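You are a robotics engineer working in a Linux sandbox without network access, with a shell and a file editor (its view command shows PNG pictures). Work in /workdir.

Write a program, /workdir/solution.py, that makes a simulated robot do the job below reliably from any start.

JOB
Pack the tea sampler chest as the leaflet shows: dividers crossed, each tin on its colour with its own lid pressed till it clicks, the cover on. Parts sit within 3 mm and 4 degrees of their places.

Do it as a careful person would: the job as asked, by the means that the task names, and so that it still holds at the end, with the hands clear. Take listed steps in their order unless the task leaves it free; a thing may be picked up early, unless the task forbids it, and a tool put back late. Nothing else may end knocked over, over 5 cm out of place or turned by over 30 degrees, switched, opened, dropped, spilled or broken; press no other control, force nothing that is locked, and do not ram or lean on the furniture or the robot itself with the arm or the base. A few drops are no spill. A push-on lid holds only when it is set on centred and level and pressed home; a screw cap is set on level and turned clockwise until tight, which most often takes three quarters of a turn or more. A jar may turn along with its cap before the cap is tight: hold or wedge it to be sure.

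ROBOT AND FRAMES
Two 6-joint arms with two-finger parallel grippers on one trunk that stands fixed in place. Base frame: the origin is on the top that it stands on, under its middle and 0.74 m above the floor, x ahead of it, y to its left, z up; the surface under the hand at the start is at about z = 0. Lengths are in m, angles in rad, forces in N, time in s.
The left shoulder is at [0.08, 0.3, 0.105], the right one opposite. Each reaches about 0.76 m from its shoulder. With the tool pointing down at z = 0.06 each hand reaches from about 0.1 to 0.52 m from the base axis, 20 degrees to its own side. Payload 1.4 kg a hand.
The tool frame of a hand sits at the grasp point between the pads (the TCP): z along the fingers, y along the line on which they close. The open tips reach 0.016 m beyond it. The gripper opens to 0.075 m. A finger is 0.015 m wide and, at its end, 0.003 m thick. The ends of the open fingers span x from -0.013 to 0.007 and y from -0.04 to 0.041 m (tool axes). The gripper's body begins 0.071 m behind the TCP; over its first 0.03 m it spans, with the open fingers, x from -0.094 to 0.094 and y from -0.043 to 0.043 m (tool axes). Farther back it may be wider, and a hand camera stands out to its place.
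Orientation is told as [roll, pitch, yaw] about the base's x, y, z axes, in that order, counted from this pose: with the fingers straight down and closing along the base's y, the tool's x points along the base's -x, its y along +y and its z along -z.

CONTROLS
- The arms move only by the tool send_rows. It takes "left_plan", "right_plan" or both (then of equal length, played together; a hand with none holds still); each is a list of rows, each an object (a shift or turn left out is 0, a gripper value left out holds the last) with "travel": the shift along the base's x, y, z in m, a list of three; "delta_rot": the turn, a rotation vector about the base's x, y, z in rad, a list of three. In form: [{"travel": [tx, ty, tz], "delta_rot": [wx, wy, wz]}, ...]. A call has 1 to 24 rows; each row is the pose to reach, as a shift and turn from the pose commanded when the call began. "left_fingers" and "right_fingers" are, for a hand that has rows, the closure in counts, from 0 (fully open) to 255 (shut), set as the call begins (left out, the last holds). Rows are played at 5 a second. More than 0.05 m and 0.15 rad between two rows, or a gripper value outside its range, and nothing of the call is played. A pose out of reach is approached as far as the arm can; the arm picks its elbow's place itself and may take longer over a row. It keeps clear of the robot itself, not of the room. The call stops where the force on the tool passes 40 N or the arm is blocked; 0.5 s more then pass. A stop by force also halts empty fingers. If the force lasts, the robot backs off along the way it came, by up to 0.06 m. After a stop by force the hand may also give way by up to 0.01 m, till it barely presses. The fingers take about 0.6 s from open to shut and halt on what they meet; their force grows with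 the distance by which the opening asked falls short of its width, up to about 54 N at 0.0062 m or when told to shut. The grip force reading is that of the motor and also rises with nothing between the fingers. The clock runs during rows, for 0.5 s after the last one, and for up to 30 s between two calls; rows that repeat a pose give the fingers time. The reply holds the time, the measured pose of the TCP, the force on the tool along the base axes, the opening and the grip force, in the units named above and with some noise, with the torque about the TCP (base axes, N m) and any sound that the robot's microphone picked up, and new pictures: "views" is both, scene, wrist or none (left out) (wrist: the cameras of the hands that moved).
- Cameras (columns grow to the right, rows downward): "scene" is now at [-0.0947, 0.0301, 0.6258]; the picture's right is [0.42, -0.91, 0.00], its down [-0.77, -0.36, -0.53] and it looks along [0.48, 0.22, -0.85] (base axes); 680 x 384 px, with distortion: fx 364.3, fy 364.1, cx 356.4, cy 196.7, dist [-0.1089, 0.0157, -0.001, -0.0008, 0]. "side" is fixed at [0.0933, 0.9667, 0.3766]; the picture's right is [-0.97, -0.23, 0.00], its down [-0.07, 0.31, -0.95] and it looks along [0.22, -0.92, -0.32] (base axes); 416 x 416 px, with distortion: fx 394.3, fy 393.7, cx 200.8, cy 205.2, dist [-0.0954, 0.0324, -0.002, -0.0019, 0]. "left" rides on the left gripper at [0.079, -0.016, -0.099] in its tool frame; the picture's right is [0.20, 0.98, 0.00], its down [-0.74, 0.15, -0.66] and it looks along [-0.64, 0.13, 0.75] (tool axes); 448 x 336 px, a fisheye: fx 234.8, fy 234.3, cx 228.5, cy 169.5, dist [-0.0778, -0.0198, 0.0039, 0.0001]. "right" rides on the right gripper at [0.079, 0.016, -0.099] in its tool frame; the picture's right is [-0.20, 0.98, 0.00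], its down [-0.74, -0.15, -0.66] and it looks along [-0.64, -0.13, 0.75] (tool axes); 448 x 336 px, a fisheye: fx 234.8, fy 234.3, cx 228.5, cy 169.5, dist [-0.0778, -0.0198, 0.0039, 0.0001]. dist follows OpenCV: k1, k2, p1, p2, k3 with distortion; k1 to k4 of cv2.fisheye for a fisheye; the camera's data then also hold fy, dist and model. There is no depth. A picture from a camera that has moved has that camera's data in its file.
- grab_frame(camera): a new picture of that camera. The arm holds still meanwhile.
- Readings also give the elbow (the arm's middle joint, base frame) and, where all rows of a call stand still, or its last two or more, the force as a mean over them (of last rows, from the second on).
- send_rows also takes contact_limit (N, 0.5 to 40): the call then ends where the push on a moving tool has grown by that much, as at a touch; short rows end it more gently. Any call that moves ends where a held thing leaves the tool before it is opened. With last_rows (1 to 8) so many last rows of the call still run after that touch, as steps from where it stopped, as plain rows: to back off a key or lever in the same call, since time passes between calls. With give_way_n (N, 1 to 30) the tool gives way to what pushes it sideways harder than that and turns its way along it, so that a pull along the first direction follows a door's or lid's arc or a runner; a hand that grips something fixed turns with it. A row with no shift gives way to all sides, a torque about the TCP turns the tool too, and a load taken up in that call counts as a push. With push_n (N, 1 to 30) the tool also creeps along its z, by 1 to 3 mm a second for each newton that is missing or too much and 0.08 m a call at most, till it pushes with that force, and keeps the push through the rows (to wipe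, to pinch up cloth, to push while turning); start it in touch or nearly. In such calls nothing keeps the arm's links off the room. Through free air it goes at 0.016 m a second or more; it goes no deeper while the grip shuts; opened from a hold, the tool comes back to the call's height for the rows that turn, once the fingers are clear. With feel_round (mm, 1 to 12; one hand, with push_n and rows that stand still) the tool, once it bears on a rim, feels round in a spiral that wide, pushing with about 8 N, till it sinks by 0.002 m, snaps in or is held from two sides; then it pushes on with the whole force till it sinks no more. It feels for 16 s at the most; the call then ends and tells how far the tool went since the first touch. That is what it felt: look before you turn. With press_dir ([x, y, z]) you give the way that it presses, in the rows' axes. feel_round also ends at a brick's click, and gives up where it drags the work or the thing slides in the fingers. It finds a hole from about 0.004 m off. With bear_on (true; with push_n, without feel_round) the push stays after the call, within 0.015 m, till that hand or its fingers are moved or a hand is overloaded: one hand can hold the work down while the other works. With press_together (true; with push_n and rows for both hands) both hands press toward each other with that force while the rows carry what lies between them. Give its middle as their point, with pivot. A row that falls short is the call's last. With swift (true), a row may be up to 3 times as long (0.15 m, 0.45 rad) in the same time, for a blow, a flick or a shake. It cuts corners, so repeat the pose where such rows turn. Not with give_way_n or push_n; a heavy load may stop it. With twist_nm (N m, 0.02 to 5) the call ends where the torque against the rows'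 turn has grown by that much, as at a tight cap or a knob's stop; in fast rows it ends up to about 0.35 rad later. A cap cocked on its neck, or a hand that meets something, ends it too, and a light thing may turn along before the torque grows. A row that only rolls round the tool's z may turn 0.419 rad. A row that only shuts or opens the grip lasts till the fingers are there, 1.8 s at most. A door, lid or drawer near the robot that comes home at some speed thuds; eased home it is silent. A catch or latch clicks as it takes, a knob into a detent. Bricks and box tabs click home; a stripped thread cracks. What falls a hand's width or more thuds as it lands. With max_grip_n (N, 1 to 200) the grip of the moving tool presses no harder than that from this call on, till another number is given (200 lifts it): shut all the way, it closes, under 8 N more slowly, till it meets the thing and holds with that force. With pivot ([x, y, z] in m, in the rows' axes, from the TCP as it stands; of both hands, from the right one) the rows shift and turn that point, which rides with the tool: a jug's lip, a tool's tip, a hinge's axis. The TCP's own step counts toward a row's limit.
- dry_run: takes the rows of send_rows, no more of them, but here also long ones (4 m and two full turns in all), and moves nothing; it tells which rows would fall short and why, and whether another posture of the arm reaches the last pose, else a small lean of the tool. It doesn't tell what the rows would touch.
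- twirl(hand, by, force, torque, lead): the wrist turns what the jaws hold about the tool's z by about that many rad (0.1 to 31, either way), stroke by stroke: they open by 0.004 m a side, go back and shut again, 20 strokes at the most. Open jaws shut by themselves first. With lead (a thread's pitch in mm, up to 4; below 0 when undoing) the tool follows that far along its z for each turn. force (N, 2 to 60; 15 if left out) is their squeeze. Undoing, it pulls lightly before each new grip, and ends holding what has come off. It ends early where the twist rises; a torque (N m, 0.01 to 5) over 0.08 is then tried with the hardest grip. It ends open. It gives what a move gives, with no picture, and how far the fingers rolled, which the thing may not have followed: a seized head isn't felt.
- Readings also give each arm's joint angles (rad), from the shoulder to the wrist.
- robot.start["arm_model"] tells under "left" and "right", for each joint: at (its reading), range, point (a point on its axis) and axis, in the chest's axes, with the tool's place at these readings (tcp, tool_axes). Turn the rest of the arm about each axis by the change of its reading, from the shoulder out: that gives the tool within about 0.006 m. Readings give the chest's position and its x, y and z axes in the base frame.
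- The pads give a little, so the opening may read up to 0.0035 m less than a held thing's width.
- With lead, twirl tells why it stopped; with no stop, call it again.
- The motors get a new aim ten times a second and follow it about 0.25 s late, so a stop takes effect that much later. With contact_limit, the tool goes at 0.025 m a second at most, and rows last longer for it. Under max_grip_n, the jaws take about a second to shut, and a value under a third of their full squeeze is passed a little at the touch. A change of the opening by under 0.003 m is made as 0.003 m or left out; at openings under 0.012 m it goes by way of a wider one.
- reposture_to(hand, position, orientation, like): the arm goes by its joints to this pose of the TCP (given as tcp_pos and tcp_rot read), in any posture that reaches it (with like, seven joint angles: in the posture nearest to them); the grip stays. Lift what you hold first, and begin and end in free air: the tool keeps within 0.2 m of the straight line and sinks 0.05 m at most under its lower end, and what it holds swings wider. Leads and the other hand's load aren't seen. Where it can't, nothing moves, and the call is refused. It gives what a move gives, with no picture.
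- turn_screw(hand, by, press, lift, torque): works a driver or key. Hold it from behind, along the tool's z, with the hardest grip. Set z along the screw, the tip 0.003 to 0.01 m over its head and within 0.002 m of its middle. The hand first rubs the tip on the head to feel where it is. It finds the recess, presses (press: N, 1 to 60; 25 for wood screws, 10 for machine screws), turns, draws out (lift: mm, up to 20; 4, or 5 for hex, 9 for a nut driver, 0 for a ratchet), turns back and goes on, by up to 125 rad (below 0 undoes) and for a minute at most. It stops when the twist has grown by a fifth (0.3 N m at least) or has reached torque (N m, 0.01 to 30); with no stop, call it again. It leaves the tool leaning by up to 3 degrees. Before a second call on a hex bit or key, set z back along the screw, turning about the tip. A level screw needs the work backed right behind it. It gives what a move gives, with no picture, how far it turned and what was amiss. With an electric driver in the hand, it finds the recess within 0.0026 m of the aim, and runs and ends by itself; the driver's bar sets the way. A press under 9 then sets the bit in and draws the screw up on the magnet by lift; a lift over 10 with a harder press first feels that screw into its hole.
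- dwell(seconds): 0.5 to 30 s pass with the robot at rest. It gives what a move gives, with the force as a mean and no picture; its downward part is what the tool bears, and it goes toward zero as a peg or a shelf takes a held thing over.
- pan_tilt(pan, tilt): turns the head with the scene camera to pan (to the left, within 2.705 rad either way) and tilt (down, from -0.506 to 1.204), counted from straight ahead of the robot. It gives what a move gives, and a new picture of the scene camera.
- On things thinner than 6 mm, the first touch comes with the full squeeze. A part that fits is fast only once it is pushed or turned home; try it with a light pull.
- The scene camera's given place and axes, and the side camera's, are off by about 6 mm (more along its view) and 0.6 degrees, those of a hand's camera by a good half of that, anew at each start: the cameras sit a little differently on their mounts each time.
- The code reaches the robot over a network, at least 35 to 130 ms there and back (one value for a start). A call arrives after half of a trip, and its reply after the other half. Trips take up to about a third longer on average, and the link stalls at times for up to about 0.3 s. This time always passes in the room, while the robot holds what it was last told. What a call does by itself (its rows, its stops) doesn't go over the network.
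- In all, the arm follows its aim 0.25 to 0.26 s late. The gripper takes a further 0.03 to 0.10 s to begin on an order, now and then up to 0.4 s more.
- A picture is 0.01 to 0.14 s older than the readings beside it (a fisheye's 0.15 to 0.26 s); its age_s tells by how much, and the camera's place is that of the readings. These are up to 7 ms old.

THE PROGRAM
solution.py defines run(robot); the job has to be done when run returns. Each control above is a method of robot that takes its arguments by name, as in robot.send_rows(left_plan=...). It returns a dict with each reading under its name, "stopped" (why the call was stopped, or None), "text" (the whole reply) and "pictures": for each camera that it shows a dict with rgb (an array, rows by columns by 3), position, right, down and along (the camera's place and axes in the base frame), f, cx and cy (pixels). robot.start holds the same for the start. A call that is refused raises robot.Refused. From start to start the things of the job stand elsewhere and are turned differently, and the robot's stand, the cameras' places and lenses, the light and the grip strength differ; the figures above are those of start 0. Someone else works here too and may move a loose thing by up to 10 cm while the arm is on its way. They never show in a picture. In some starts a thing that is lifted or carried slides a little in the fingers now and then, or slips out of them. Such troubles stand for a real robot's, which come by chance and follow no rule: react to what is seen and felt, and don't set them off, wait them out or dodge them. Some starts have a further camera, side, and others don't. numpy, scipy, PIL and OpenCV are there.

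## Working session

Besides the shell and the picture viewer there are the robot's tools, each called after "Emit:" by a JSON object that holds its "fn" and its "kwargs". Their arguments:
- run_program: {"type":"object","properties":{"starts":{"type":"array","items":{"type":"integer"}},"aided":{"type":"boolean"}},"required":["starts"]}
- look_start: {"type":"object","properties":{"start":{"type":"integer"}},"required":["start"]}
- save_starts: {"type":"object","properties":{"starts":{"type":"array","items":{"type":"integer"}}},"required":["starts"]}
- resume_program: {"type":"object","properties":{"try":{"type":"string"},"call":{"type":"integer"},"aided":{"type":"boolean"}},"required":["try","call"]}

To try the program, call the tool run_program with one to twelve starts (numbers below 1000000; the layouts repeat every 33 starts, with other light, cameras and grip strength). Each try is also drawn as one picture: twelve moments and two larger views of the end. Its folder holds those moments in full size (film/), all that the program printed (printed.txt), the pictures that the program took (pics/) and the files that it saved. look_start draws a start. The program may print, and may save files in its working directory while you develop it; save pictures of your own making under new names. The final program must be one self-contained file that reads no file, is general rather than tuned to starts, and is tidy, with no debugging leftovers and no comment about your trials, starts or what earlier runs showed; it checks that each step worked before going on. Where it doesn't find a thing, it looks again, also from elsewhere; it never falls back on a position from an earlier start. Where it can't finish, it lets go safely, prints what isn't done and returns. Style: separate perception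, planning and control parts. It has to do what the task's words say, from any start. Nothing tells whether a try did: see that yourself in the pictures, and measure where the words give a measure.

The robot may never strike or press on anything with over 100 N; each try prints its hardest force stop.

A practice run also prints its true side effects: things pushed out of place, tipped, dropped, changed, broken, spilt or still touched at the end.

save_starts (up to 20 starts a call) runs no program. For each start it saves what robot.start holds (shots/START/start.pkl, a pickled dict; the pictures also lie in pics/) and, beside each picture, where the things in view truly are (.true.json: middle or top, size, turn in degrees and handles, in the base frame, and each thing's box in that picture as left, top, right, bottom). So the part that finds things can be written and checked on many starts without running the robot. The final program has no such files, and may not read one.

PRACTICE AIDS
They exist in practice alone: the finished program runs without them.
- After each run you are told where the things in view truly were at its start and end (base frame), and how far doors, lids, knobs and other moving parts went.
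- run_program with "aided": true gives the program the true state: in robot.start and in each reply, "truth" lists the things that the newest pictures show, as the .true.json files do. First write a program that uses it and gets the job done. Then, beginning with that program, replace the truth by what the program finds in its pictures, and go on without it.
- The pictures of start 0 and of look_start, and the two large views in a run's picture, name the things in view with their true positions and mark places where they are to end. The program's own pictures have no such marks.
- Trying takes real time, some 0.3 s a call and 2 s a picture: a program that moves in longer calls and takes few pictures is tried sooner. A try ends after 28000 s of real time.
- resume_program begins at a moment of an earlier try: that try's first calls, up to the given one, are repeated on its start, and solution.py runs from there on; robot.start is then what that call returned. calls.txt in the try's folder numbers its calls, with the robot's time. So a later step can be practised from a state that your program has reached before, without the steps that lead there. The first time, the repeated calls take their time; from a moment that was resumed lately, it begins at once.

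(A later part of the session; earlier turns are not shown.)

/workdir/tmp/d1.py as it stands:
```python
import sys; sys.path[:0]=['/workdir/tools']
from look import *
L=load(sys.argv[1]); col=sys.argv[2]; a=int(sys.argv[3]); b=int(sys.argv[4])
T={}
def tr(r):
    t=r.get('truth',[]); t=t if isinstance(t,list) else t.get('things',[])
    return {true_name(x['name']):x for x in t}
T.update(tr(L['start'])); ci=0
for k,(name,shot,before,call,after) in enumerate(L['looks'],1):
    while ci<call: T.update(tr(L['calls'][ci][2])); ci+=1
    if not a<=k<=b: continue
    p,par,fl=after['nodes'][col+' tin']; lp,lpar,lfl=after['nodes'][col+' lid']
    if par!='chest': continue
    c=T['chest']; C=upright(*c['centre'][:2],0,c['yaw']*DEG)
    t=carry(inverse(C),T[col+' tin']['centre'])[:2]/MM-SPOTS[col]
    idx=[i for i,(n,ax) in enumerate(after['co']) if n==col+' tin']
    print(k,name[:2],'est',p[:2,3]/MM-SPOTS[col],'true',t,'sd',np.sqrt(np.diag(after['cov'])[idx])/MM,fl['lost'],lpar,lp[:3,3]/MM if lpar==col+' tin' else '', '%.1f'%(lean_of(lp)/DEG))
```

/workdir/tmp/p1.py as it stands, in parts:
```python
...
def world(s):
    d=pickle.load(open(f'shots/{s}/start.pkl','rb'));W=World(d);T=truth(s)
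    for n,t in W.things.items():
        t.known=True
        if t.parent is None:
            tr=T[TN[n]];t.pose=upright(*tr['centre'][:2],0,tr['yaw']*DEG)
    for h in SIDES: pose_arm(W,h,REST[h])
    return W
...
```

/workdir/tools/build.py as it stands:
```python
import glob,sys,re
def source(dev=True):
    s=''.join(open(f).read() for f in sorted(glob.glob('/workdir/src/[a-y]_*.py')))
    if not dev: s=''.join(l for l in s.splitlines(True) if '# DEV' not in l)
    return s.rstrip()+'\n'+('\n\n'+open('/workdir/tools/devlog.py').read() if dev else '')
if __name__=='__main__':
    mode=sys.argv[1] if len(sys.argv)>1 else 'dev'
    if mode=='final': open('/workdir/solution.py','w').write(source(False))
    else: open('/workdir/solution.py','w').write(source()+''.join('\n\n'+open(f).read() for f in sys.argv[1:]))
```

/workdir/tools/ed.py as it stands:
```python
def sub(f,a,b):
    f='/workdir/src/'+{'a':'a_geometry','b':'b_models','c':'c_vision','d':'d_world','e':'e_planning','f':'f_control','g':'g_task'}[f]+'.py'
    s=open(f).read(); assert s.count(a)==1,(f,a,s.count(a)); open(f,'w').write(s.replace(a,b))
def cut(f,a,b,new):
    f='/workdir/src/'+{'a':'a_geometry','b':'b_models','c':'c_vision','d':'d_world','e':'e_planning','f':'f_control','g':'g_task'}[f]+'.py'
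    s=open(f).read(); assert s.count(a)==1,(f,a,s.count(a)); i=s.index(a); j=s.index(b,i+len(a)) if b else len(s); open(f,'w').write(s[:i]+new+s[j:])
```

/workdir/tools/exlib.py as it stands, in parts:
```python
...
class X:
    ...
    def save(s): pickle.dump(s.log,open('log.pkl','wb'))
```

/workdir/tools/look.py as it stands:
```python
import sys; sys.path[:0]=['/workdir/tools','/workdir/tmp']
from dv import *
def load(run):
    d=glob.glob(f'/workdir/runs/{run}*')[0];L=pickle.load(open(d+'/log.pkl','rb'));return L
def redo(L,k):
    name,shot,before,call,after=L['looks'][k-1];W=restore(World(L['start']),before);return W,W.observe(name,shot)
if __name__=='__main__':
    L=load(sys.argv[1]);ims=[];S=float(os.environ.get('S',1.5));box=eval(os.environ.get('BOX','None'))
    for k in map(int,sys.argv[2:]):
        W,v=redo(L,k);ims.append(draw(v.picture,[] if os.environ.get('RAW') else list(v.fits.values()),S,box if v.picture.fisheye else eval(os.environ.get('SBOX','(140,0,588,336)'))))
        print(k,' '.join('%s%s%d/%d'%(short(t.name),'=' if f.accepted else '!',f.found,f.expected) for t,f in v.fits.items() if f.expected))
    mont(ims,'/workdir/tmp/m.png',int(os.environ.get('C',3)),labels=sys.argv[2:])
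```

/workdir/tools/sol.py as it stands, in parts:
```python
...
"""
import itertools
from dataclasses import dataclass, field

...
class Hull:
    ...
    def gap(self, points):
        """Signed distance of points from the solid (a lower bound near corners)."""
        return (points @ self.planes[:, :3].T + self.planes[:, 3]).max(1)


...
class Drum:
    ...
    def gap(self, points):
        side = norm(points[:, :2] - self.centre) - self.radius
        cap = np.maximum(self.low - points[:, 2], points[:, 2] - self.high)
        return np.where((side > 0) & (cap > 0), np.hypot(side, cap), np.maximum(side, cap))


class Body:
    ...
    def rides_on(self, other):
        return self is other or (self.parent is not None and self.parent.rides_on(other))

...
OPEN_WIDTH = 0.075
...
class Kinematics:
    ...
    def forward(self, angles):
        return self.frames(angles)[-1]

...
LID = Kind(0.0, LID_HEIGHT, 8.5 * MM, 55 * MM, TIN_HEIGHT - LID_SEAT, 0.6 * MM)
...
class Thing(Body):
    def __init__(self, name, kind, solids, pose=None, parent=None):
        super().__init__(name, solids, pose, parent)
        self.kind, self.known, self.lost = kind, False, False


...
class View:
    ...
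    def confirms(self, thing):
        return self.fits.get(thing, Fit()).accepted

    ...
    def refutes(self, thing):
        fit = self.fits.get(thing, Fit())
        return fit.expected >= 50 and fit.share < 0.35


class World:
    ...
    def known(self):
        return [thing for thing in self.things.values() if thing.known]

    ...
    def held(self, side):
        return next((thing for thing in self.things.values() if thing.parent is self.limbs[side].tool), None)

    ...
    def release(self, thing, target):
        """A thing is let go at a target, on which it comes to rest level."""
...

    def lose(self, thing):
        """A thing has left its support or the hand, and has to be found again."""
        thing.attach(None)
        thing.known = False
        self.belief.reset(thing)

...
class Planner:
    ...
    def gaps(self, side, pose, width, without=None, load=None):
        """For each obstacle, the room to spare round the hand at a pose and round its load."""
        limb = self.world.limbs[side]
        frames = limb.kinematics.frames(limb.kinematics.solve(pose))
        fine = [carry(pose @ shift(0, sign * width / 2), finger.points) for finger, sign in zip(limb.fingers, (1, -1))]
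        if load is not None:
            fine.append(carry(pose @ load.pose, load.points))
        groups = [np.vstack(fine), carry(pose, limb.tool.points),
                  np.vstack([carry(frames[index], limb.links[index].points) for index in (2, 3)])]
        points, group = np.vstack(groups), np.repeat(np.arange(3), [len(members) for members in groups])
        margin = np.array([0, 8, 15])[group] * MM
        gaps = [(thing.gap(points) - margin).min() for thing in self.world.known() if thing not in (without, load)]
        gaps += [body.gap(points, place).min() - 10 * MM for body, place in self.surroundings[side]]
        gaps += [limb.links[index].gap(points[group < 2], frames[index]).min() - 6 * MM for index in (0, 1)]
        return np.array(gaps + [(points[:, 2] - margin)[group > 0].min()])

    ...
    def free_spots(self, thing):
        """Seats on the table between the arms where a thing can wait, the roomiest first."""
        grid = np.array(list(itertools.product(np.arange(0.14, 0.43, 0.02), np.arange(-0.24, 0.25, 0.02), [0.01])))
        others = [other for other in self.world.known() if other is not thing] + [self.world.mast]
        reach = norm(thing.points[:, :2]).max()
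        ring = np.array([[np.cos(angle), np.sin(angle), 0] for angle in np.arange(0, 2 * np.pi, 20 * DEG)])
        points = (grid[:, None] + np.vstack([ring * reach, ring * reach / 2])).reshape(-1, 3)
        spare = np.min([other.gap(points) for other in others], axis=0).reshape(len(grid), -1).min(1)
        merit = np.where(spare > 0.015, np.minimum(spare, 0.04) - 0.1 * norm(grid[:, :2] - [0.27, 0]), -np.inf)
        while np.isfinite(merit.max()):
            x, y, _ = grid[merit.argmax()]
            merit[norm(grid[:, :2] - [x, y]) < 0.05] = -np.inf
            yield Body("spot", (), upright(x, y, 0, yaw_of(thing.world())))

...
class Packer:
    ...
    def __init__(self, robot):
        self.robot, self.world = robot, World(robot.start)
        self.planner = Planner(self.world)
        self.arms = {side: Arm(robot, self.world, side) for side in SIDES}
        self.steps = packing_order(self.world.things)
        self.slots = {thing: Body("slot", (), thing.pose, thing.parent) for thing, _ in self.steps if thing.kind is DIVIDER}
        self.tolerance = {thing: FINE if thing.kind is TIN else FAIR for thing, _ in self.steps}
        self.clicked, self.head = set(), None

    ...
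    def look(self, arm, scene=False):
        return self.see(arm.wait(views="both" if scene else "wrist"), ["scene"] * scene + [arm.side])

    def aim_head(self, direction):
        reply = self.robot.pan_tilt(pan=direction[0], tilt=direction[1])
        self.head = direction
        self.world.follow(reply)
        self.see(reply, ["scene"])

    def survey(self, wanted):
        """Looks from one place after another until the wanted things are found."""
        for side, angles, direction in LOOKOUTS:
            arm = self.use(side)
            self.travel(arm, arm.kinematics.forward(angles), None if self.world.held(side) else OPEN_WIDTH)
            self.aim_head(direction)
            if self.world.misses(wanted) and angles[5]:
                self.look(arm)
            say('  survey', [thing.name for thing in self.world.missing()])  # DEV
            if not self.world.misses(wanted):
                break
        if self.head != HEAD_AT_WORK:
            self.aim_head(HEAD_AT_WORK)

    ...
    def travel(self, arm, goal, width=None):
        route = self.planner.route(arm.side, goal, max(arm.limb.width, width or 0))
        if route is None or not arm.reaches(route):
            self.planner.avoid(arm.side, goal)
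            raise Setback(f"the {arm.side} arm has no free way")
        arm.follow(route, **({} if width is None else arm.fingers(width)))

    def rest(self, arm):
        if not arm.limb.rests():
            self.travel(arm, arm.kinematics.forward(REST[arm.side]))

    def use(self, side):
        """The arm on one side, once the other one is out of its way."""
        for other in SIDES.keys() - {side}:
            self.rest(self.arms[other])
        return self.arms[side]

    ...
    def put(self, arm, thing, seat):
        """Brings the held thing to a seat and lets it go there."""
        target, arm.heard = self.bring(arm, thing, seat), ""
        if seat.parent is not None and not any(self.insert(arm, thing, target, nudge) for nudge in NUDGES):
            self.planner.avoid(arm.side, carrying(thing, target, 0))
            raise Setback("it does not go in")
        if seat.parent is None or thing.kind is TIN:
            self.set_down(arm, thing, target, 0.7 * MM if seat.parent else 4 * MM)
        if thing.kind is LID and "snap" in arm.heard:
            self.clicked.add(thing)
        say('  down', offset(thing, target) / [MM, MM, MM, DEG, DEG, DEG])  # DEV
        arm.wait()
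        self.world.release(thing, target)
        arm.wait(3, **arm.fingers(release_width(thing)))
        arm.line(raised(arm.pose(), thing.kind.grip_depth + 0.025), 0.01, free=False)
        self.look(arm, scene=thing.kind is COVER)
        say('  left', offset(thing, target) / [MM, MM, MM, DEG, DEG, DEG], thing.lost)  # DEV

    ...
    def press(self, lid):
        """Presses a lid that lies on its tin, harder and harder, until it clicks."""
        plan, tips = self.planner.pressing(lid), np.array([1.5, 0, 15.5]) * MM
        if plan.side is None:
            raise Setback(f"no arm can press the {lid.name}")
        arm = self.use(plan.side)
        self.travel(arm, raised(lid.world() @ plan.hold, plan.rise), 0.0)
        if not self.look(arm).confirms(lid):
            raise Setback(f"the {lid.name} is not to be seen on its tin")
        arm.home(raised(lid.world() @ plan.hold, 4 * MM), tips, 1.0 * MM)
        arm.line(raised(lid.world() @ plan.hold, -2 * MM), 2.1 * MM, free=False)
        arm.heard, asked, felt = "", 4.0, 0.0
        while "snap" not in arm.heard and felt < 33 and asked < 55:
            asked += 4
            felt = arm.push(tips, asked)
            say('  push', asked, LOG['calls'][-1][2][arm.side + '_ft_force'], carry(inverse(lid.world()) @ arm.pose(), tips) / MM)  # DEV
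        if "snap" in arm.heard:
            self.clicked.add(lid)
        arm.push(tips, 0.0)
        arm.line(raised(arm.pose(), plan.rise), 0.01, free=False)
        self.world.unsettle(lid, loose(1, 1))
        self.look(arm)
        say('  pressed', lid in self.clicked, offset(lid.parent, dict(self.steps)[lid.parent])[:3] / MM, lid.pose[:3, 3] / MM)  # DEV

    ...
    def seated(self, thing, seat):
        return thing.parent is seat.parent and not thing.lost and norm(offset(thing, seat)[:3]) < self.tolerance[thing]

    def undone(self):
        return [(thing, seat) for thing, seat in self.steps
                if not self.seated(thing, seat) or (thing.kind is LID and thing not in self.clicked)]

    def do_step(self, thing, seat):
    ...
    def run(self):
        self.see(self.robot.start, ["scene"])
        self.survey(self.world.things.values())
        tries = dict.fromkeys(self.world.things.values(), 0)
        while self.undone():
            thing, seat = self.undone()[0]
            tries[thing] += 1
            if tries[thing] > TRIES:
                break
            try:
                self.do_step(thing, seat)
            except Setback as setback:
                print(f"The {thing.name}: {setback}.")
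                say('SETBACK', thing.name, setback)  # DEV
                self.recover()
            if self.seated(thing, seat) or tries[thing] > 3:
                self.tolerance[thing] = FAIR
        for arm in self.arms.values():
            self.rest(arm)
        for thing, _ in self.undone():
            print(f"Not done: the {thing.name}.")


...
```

```bash
cd /workdir; python3 tmp/d1.py 019_start5 red 60 118 | awk 'NR%3==0 || NR>50'; python3 tmp/d1.py 019_start6 green 90 136 | awk 'NR%3==0 || NR>40'
```

```text
62 sc est [-0.69 -0.68] true [-0.62 -0.14] sd [0.47 0.44] False None  0.0
65 ri est [-0.72 -0.67] true [-0.62 -0.14] sd [0.69 0.67] False None  0.0
68 sc est [-0.47 -0.79] true [-0.62 -0.14] sd [0.34 0.33] False None  0.0
71 ri est [-0.49 -0.77] true [-0.62 -0.14] sd [0.62 0.62] False None  0.0
74 ri est [-0.14 -1.29] true [-0.62 -0.14] sd [0.21 0.21] False righttool  160.4
77 ri est [-0.71 -0.58] true [-0.62 -0.14] sd [0.39 0.3 ] False red tin [ 0.    0.   48.11] 0.3
80 sc est [ 0.47 -2.01] true [-0.62 -0.14] sd [0.48 0.44] False red tin [ 0.    0.   48.24] 0.5
83 ri est [-0.06 -2.01] true [-0.62 -0.14] sd [0.69 0.52] False red tin [-0.   -0.   48.02] 0.5
86 ri est [ 0.01 -1.31] true [-0.62 -0.14] sd [0.37 0.39] False red tin [-0.   -0.   47.81] 0.4
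89 ri est [ 0.15 -1.26] true [-0.62 -0.14] sd [0.32 0.4 ] False red tin [-0.   -0.   47.75] 0.4
92 ri est [ 0.08 -1.23] true [-0.62 -0.14] sd [0.27 0.31] False red tin [-0.   -0.   47.77] 0.4
95 ri est [-0.04 -1.18] true [-0.62 -0.14] sd [0.46 0.44] False red tin [-0.   -0.   47.74] 0.3
98 ri est [-0.21 -1.29] true [-0.62 -0.14] sd [0.56 0.59] False red tin [-0.   -0.   47.75] 0.3
101 ri est [ 0.08 -1.72] true [-0.62 -0.14] sd [0.44 0.34] False red tin [-0.   -0.   47.75] 0.3
104 ri est [ 0.17 -1.76] true [-0.62 -0.14] sd [0.33 0.28] False red tin [-0.   -0.   47.76] 0.3
107 ri est [ 0.27 -1.7 ] true [-0.62 -0.14] sd [0.48 0.43] False red tin [-0.   -0.   47.74] 0.4
110 ri est [ 0.27 -1.69] true [-0.62 -0.14] sd [0.71 0.68] False red tin [-0.   -0.   47.74] 0.4
111 sc est [-0.39 -1.58] true [-0.62 -0.14] sd [0.55 0.48] False red tin [-0.   -0.   47.73] 0.4
112 ri est [-0.04 -1.71] true [-0.62 -0.14] sd [0.36 0.27] False red tin [-0.   -0.   47.74] 0.4
113 ri est [ 0.09 -1.77] true [-0.62 -0.14] sd [0.35 0.27] False red tin [-0.   -0.   47.76] 0.4
114 ri est [ 0.97 -3.73] true [-0.62 -0.14] sd [0.41 0.29] False red tin [-0.   -0.   47.75] 0.4
115 ri est [ 0.95 -3.49] true [-0.62 -0.14] sd [0.35 0.25] False red tin [-0.   -0.   47.74] 0.3
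116 ri est [ 0.78 -2.97] true [-0.62 -0.14] sd [0.35 0.26] False red tin [-0.   -0.   47.75] 0.3
117 ri est [ 0.49 -2.59] true [-0.62 -0.14] sd [0.32 0.25] False red tin [-0.   -0.   47.76] 0.3
118 sc est [ 0.39 -2.37] true [-0.62 -0.14] sd [0.39 0.31] False red tin [-0.   -0.   47.76] 0.3
92 le est [-0.72 -0.28] true [-0.18 -0.42] sd [0.28 0.23] False None  0.0
95 ri est [-0.65 -0.47] true [-0.18 -0.42] sd [0.53 0.51] False None  0.0
98 sc est [-0.66 -0.49] true [-0.18 -0.42] sd [0.74 0.73] False righttool  150.1
101 ri est [-1.02 -0.51] true [-0.18 -0.42] sd [0.25 0.21] False righttool  150.4
104 le est [-1.37  0.24] true [-1.18 -0.45] sd [0.35 0.3 ] False green tin [ 0.    0.   48.42] 0.3
107 le est [-1.2   0.38] true [-1.18 -0.45] sd [0.32 0.28] False green tin [ 0.   0.  48.6] 0.3
110 le est [-1.38  0.28] true [-1.18 -0.45] sd [0.57 0.54] False green tin [ 0.    0.   48.68] 0.4
113 sc est [-1.62  0.14] true [-1.18 -0.45] sd [0.52 0.46] False green tin [ 0.    0.   48.72] 0.4
116 le est [-1.61  0.13] true [-1.18 -0.45] sd [0.73 0.69] False green tin [ 0.    0.   48.71] 0.4
119 le est [-1.47  0.42] true [-1.18 -0.45] sd [0.36 0.35] False green tin [ 0.    0.   48.76] 0.4
122 le est [-1.32  0.46] true [-1.18 -0.45] sd [0.27 0.24] False green tin [ 0.    0.   48.83] 0.4
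125 ri est [ 0.84 -0.67] true [-0.18 -0.42] sd [0.36 0.29] False green tin [ 0.    0.   48.81] 0.7
128 ri est [-0.97 -1.25] true [-0.18 -0.42] sd [0.78 0.68] False green tin [ 0.    0.   48.83] 0.7
130 ri est [-0.97 -1.24] true [-0.18 -0.42] sd [0.89 0.8 ] False green tin [ 0.    0.   48.83] 0.7
131 sc est [-1.41 -1.55] true [-0.18 -0.42] sd [0.73 0.5 ] False green tin [ 0.    0.   48.83] 0.7
132 ri est [ 1.93 -2.02] true [-0.18 -0.42] sd [0.71 0.37] False green tin [ 0.    0.   48.82] 0.7
133 ri est [ 2.09 -1.91] true [-0.18 -0.42] sd [0.61 0.3 ] False green tin [ 0.    0.   48.82] 0.7
134 ri est [ 2.33 -1.97] true [-0.18 -0.42] sd [0.59 0.29] False green tin [ 0.    0.   48.81] 0.7
135 ri est [ 2.28 -2.  ] true [-0.18 -0.42] sd [0.52 0.28] False green tin [ 0.    0.   48.81] 0.7
136 sc est [ 2.28 -1.98] true [-0.18 -0.42] sd [0.59 0.41] False green tin [ 0.    0.   48.81] 0.7
```

```bash
cd /workdir; S=3 C=2 BOX='(100,60,400,300)' python3 tools/look.py 019_start3 157 161; cp tmp/m.png tmp/m1.png; RAW=1 S=3 C=2 BOX='(100,60,400,300)' python3 tools/look.py 019_start3 157 161;  python3 -c "
from PIL import Image
a=Image.open('/workdir/tmp/m1.png');b=Image.open('/workdir/tmp/m.png');c=Image.new('RGB',(a.width,a.height*2));c.paste(a,(0,0));c.paste(b,(0,a.height));c.save('/workdir/tmp/m.png');print(c.size)"
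```

```text
157 che=224/293 cov=404/509 blo=81/102 bl=69/87 bt=57/71 gl=29/47 yl!19/35 rl=43/46
161 che=234/295 cov=356/460 blo=82/102 bl=72/85 gl=46/71 yl=43/61 rl=45/60
157 che=224/293 cov=404/509 blo=81/102 bl=69/87 bt=57/71 gl=29/47 yl!19/35 rl=43/46
161 che=234/295 cov=356/460 blo=82/102 bl=72/85 gl=46/71 yl=43/61 rl=45/60
(1800, 1440)
```

View /workdir/tmp/m.png

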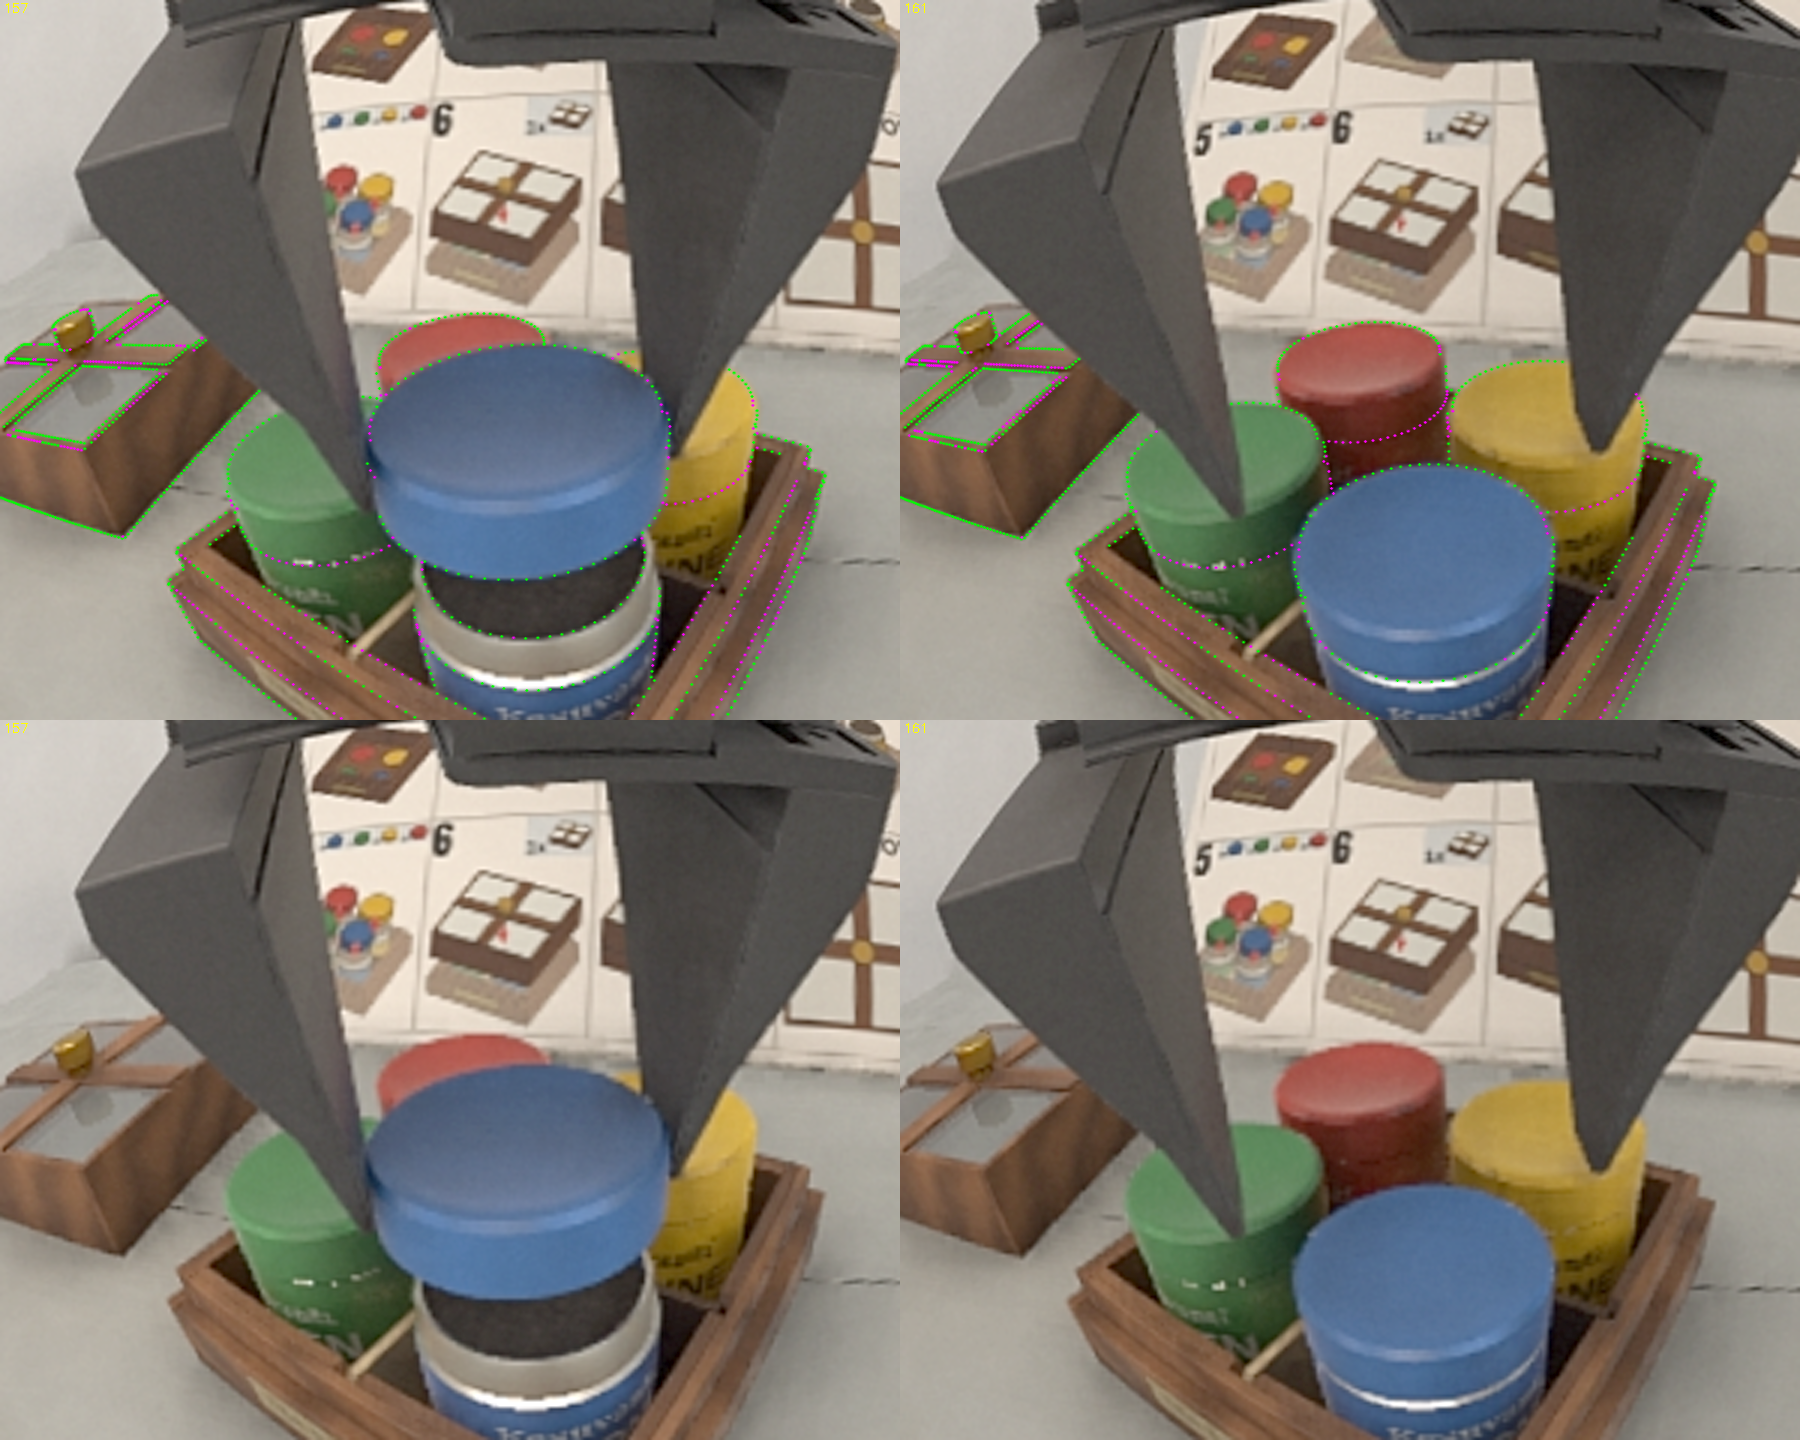

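```bash
cd /workdir; for s in 3 7; do echo "=== $s"; grep -v ' home \|lower' runs/019_start$s/notes.txt | grep -B9 -A8 'left the tool; the comm' | grep -v SETBACK | cut -c1-170 | head -24; done; grep -h 'TEXT' runs/019_*/notes.txt | sed 's/.*TEXT//' | sed 's/[0-9.]\+/N/g' | sort | uniq -c | sort -rn | head -20
```

```text
=== 3
[198/71] red lid right 20 0.5 seat
[201/72]       look scene lea=116/118 che=283/305 cov=668/826 blo=146/166 gt=73/89 bt=62/89 rt=52/59 yt=55/69 gl=83/93 bl=29/29 rl=90/95
[201/73]       look right rl=78/91 yl=33/33
[201/73]       truth che [ 9.8 10.7 -0. ] yaw 2 tilt 0/0 | yl [11.1  0.3 -0.5] yaw 0 tilt 0/0 | gl [12.1 -9.5 -0.5] yaw 0 tilt 0/0 | bl [10.2 -1.9 -0.5] yaw 0 tilt 0/0
[204/74]       look right che=22/23 rl=84/92
[204/74]       truth che [ 9.8 10.9 -0. ] yaw 2 tilt 0/0 | yl [11.3 -0.  -0.5] yaw 0 tilt 0/0 | gl [12.1 -9.8 -0.5] yaw 0 tilt 0/0 | bl [10.3 -2.2 -0.5] yaw 0 tilt 0/0
[206/75]       look right che=19/19 rl=89/93
[206/75]       truth che [ 9.7 11.  -0. ] yaw 2 tilt 0/0 | yl [11.5 -0.1 -0.5] yaw 0 tilt 0/0 | gl [12.3 -9.9 -0.5] yaw 0 tilt 0/0 | bl [10.4 -2.3 -0.5] yaw 0 tilt 0/0
[208/75]   grip miss [ 0.6  1.3  0.3  0.2 -0.1  0.1]
[210/75]       TEXT stopped in row 6 (right hand): the held thing left the tool; the commanded pose is now the measured one
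[214/76]       look scene lea=140/144 che=286/305 cov=672/826 blo=146/166 gt=66/77 bt=61/89 rt=51/59 yt=54/69 gl=62/70 bl=49/52
[214/76]       truth che [10.  10.9 -0. ] yaw 2 tilt 0/0 | yl [11.2  0.1 -0.5] yaw 0 tilt 0/0 | gl [12.2 -9.6 -0.5] yaw 0 tilt 0/0 | bl [ 9.8 -2.2 -0.5] yaw 0 tilt 0/0
[214/76]   survey []
[214/76] red lid right 20 0.8 seat
[217/77]       look scene lea=115/118 che=286/307 cov=666/826 blo=147/166 gt=66/77 bt=62/89 rt=52/59 yt=55/69 gl=85/93 bl=23/24 rl=91/95
[217/78]       look right rl=83/92 yl=27/29
[217/78]       truth che [10.1 10.9 -0. ] yaw 2 tilt 0/0 | yl [11.4  0.3 -0.5] yaw 0 tilt 0/0 | gl [12.2 -9.4 -0.5] yaw 0 tilt 0/0 | bl [ 9.8 -2.1 -0.5] yaw 0 tilt 0/0
[220/79]       look right rl!0/92
=== 7
[195/70]   down [ 0.6 -0.7  1.4  0.3  0.1 -0.3]
[199/71]       look right che=120/141 cov=347/471 gt=58/78 bt=82/93 rt=48/63 yt=68/77 bl=26/30
[199/71]   left [-0.4 -1.5  0.   0.   0.  -0.3] False
[199/71] red lid left 10 1.0 seat
[206/72]       look scene lea=51/59 che=39/40 blo=60/71 yl=73/86 rl=28/30 gl=79/90 bl!19/45
[206/73]       look left che=160/183 gt=62/73 rl=80/92 bt=38/43 yl=76/89 gl=88/92 bl=89/95
[209/74]       look left che=148/166 rl=88/91 gt=13/20 yl=60/70 gl=67/72 bl=93/93
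[211/75]       look left che=109/122 rl=88/92 yl=67/70 gl=34/39 bl=80/85
[211/75]   grip miss [-0.9 -0.5 -0.3 -0.2  0.  -0.4]
[213/75]       TEXT stopped in row 9 (left hand): the held thing left the tool; the commanded pose is now the measured one
[219/76]       look scene lea=107/119 che=290/334 cov=618/667 blo=69/78 gt=61/78 rt=63/71 bt=53/70 yt=59/71 yl=80/86 gl=83/90 bl=87/92
[219/76]   survey []
[219/76] red lid left 10 1.0 seat
[223/77]       look scene lea=51/59 che=37/38 blo=60/71 yl=78/85 rl=27/30 gl=82/90 bl!15/43
[223/78]       look left che=163/183 gt=59/67 rl=82/91 bt=35/39 yl=84/89 gl=71/76 bl=91/95
[226/79]       look left che=148/165 rl=81/91 yl=80/86 gl=61/65 bl=89/93
[228/80]       look left che=109/121 rl=87/91 yl=78/84 gl=32/37 bl=84/88
[228/80]   grip miss [ 0.2 -0.1 -0.9 -0.1 -0.2  0. ]
     18  heard: snap
      1  stopped in row N (right hand): the held thing left the tool; the commanded pose is now the measured one
      1  stopped in row N (left hand): the held thing left the tool; the commanded pose is now the measured one
```

```bash
cd /workdir/tools; cat > /tmp/e1.py <<'EOF'
from ed import *
sub('b','self.kind, self.known, self.lost = kind, False, False','self.kind, self.known, self.lost, self.clicked = kind, False, False, False')
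sub('d','''    def lose(self, thing):''','''    def click(self, lid):
        """A lid has clicked home, and hides the steel of its tin."""
        label, neck, _ = lid.parent.solids
        lid.clicked, label.top, neck.material = True, lid.solids[0].material, lid.solids[0].material

    def lose(self, thing):''')
sub('e','''        gaps = [(thing.gap(points) - margin).min() for thing in self.world.known() if thing not in (without, load)]
''','''        gaps = [(thing.gap(points) - margin).min() for thing in self.world.known()
                if not thing.rides_on(without) and not thing.rides_on(load)]
''')
sub('e','''        others = [other for other in self.world.known() if other is not thing] + [self.world.mast]''','''        others = [other for other in self.world.known() if not other.rides_on(thing)] + [self.world.mast]''')
sub('g','''        self.clicked, self.head = set(), None''','''        self.head = None''')
sub('g','''        if thing.kind is LID and "snap" in arm.heard:
            self.clicked.add(thing)
''','')
sub('g','''        self.world.release(thing, target)
''','''        self.world.release(thing, target)
        if thing.kind is LID and thing.parent is not None and "snap" in arm.heard:
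            self.world.click(thing)
''')
sub('g','''        if not self.look(arm).confirms(lid):''','''        if self.look(arm).refutes(lid):''')
sub('g','''            self.clicked.add(lid)
''','''            self.world.click(lid)
''')
sub('g',"lid in self.clicked, offset","lid.clicked, offset")
sub('g','''        return [(thing, seat) for thing, seat in self.steps
                if not self.seated(thing, seat) or (thing.kind is LID and thing not in self.clicked)]
''','''        """The steps that are left; a lid that lies on its tin is pressed before all else."""
        steps = [(thing, seat) for thing, seat in self.steps
                 if not self.seated(thing, seat) or (thing.kind is LID and not thing.clicked)]
        return sorted(steps, key=lambda step: not self.seated(*step))
''')
sub('g','''            arm = self.use(side)
            self.travel(arm, arm.kinematics.forward(angles), None if self.world.held(side) else OPEN_WIDTH)
            self.aim_head(direction)
''','''            arm = self.arms[side]
            with contextlib.suppress(Setback):
                self.travel(self.use(side), arm.kinematics.forward(angles), None if self.world.held(side) else OPEN_WIDTH)
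            self.aim_head(direction)
''')
sub('a','import itertools\n','import contextlib\nimport itertools\n')
sub('g','''            self.rest(arm)
        for thing, _ in self.undone():''','''            with contextlib.suppress(Setback):
                self.rest(arm)
        for thing, _ in self.undone():''')
EOF
PYTHONPATH=. python3 /tmp/e1.py; cd ..; cat tools/dv.py | head -20; python3 tools/build.py; python3 -c "import solution"; cat tmp/p1.py
```

```text
import sys,os,pickle,json,glob,time
sys.path.insert(0,'/workdir/tools')
import build,types
sol=types.ModuleType('sol');sys.modules['sol']=sol;_src=build.source();open('/workdir/tools/sol.py','w').write(_src);exec(compile(_src,'/workdir/tools/sol.py','exec'),sol.__dict__)
from sol import *
from mont import mont
np.set_printoptions(precision=2,suppress=True,linewidth=170)
def loadshot(f):
    c=json.load(open(f[:-4]+'.json'));c['rgb']=cv2.imread(f)[:,:,::-1].copy();return c
def readpose(r,h): return rigid(Rotation.from_euler('xyz',r[h+'_tcp_rot']).as_matrix(),r[h+'_tcp_pos'])@TOOL_DOWN
def tw(v): return np.r_[v[:3]/MM,v[3:]/DEG]
def draw(pic,fits,s=3,box=None,gamma=.7,label=None):
    if not isinstance(fits,(list,tuple)): fits=[fits]
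    fits=[f.debug if hasattr(f,'debug') else f for f in fits if hasattr(f,'debug') or isinstance(f,tuple)]
    im=pic.rgb[:,:,::-1].astype('uint8');H,W=im.shape[:2]
    if box=='auto' and fits:
        U=np.vstack([f[0].pixels for f in fits]);box=[max(0,int(U[:,0].min())-8),max(0,int(U[:,1].min())-8),min(W,int(U[:,0].max())+9),min(H,int(U[:,1].max())+9)]
    x0,y0,x1,y1=box if box and box!='auto' else (0,0,W,H)
    z=(255*(cv2.resize(im[y0:y1,x0:x1],None,fx=s,fy=s,interpolation=cv2.INTER_CUBIC)/255.)**gamma).astype('uint8')
    for o,m,miss,w in fits:
import sys; sys.path[:0]=['tools','tmp']
from dv import *
from t10 import TN
REST={"left":(1.3,-.15,.1,-.45,0,0),"right":(0,-.75,.55,-.35,0,0)}
def pose_arm(W,side,q):
    l=W.limbs[side];l.read=np.array(q,float)
    for link,ax,a in zip(l.links,Kinematics.AXES,q): link.pose=turn(ax,a)
def world(s):
    d=pickle.load(open(f'shots/{s}/start.pkl','rb'));W=World(d);T=truth(s)
    for n,t in W.things.items():
        t.known=True
        if t.parent is None:
            tr=T[TN[n]];t.pose=upright(*tr['centre'][:2],0,tr['yaw']*DEG)
    for h in SIDES: pose_arm(W,h,REST[h])
    return W
if __name__=='__main__':
 for s in map(int,sys.argv[1:]):
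    W=world(s);P=Planner(W);out=[];t0=time.time()
    for thing,seat in packing_order(W.things):
        for leg in range(3):
            plan,target=P.transfer(thing,seat)
            if plan.side is None: out.append('%s:NONE'%thing.name);break
            h=plan.side;l=W.limbs[h];K=l.kinematics;low=thing.world()@plan.hold;flag=''
            r=P.route(h,raised(low,plan.rise),open_width(thing));flag+='' if r else '!a'
            pose_arm(W,h,K.solve(low));thing.attach(l.tool);pose_arm(W,h,K.solve(raised(low,plan.rise)))
            st=P.station(h,thing,target.world(),plan.hold,release_width(thing));low2=target.world()@turn(2,st.turn)@plan.hold
            r=P.route(h,raised(low2,st.rise),thing.kind.grip_width);flag+='' if r else '!b'
            thing.parent,thing.pose=target.parent,target.pose;pose_arm(W,h,K.solve(raised(low2,st.rise)))
            r=P.route(h,K.forward(REST[h]),.075);flag+='' if r else '!c';pose_arm(W,h,REST[h])
            out.append('%s%s%d/%.0f%s%s'%(thing.name[0]+thing.name.split()[-1][0],h[0].upper(),round(180-lean_of(plan.hold)/DEG),plan.cost,'' if target is seat else '>',flag))
            if target is seat: break
    print(s,'%.0fs'%(time.time()-t0),' '.join(out),flush=True)
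```

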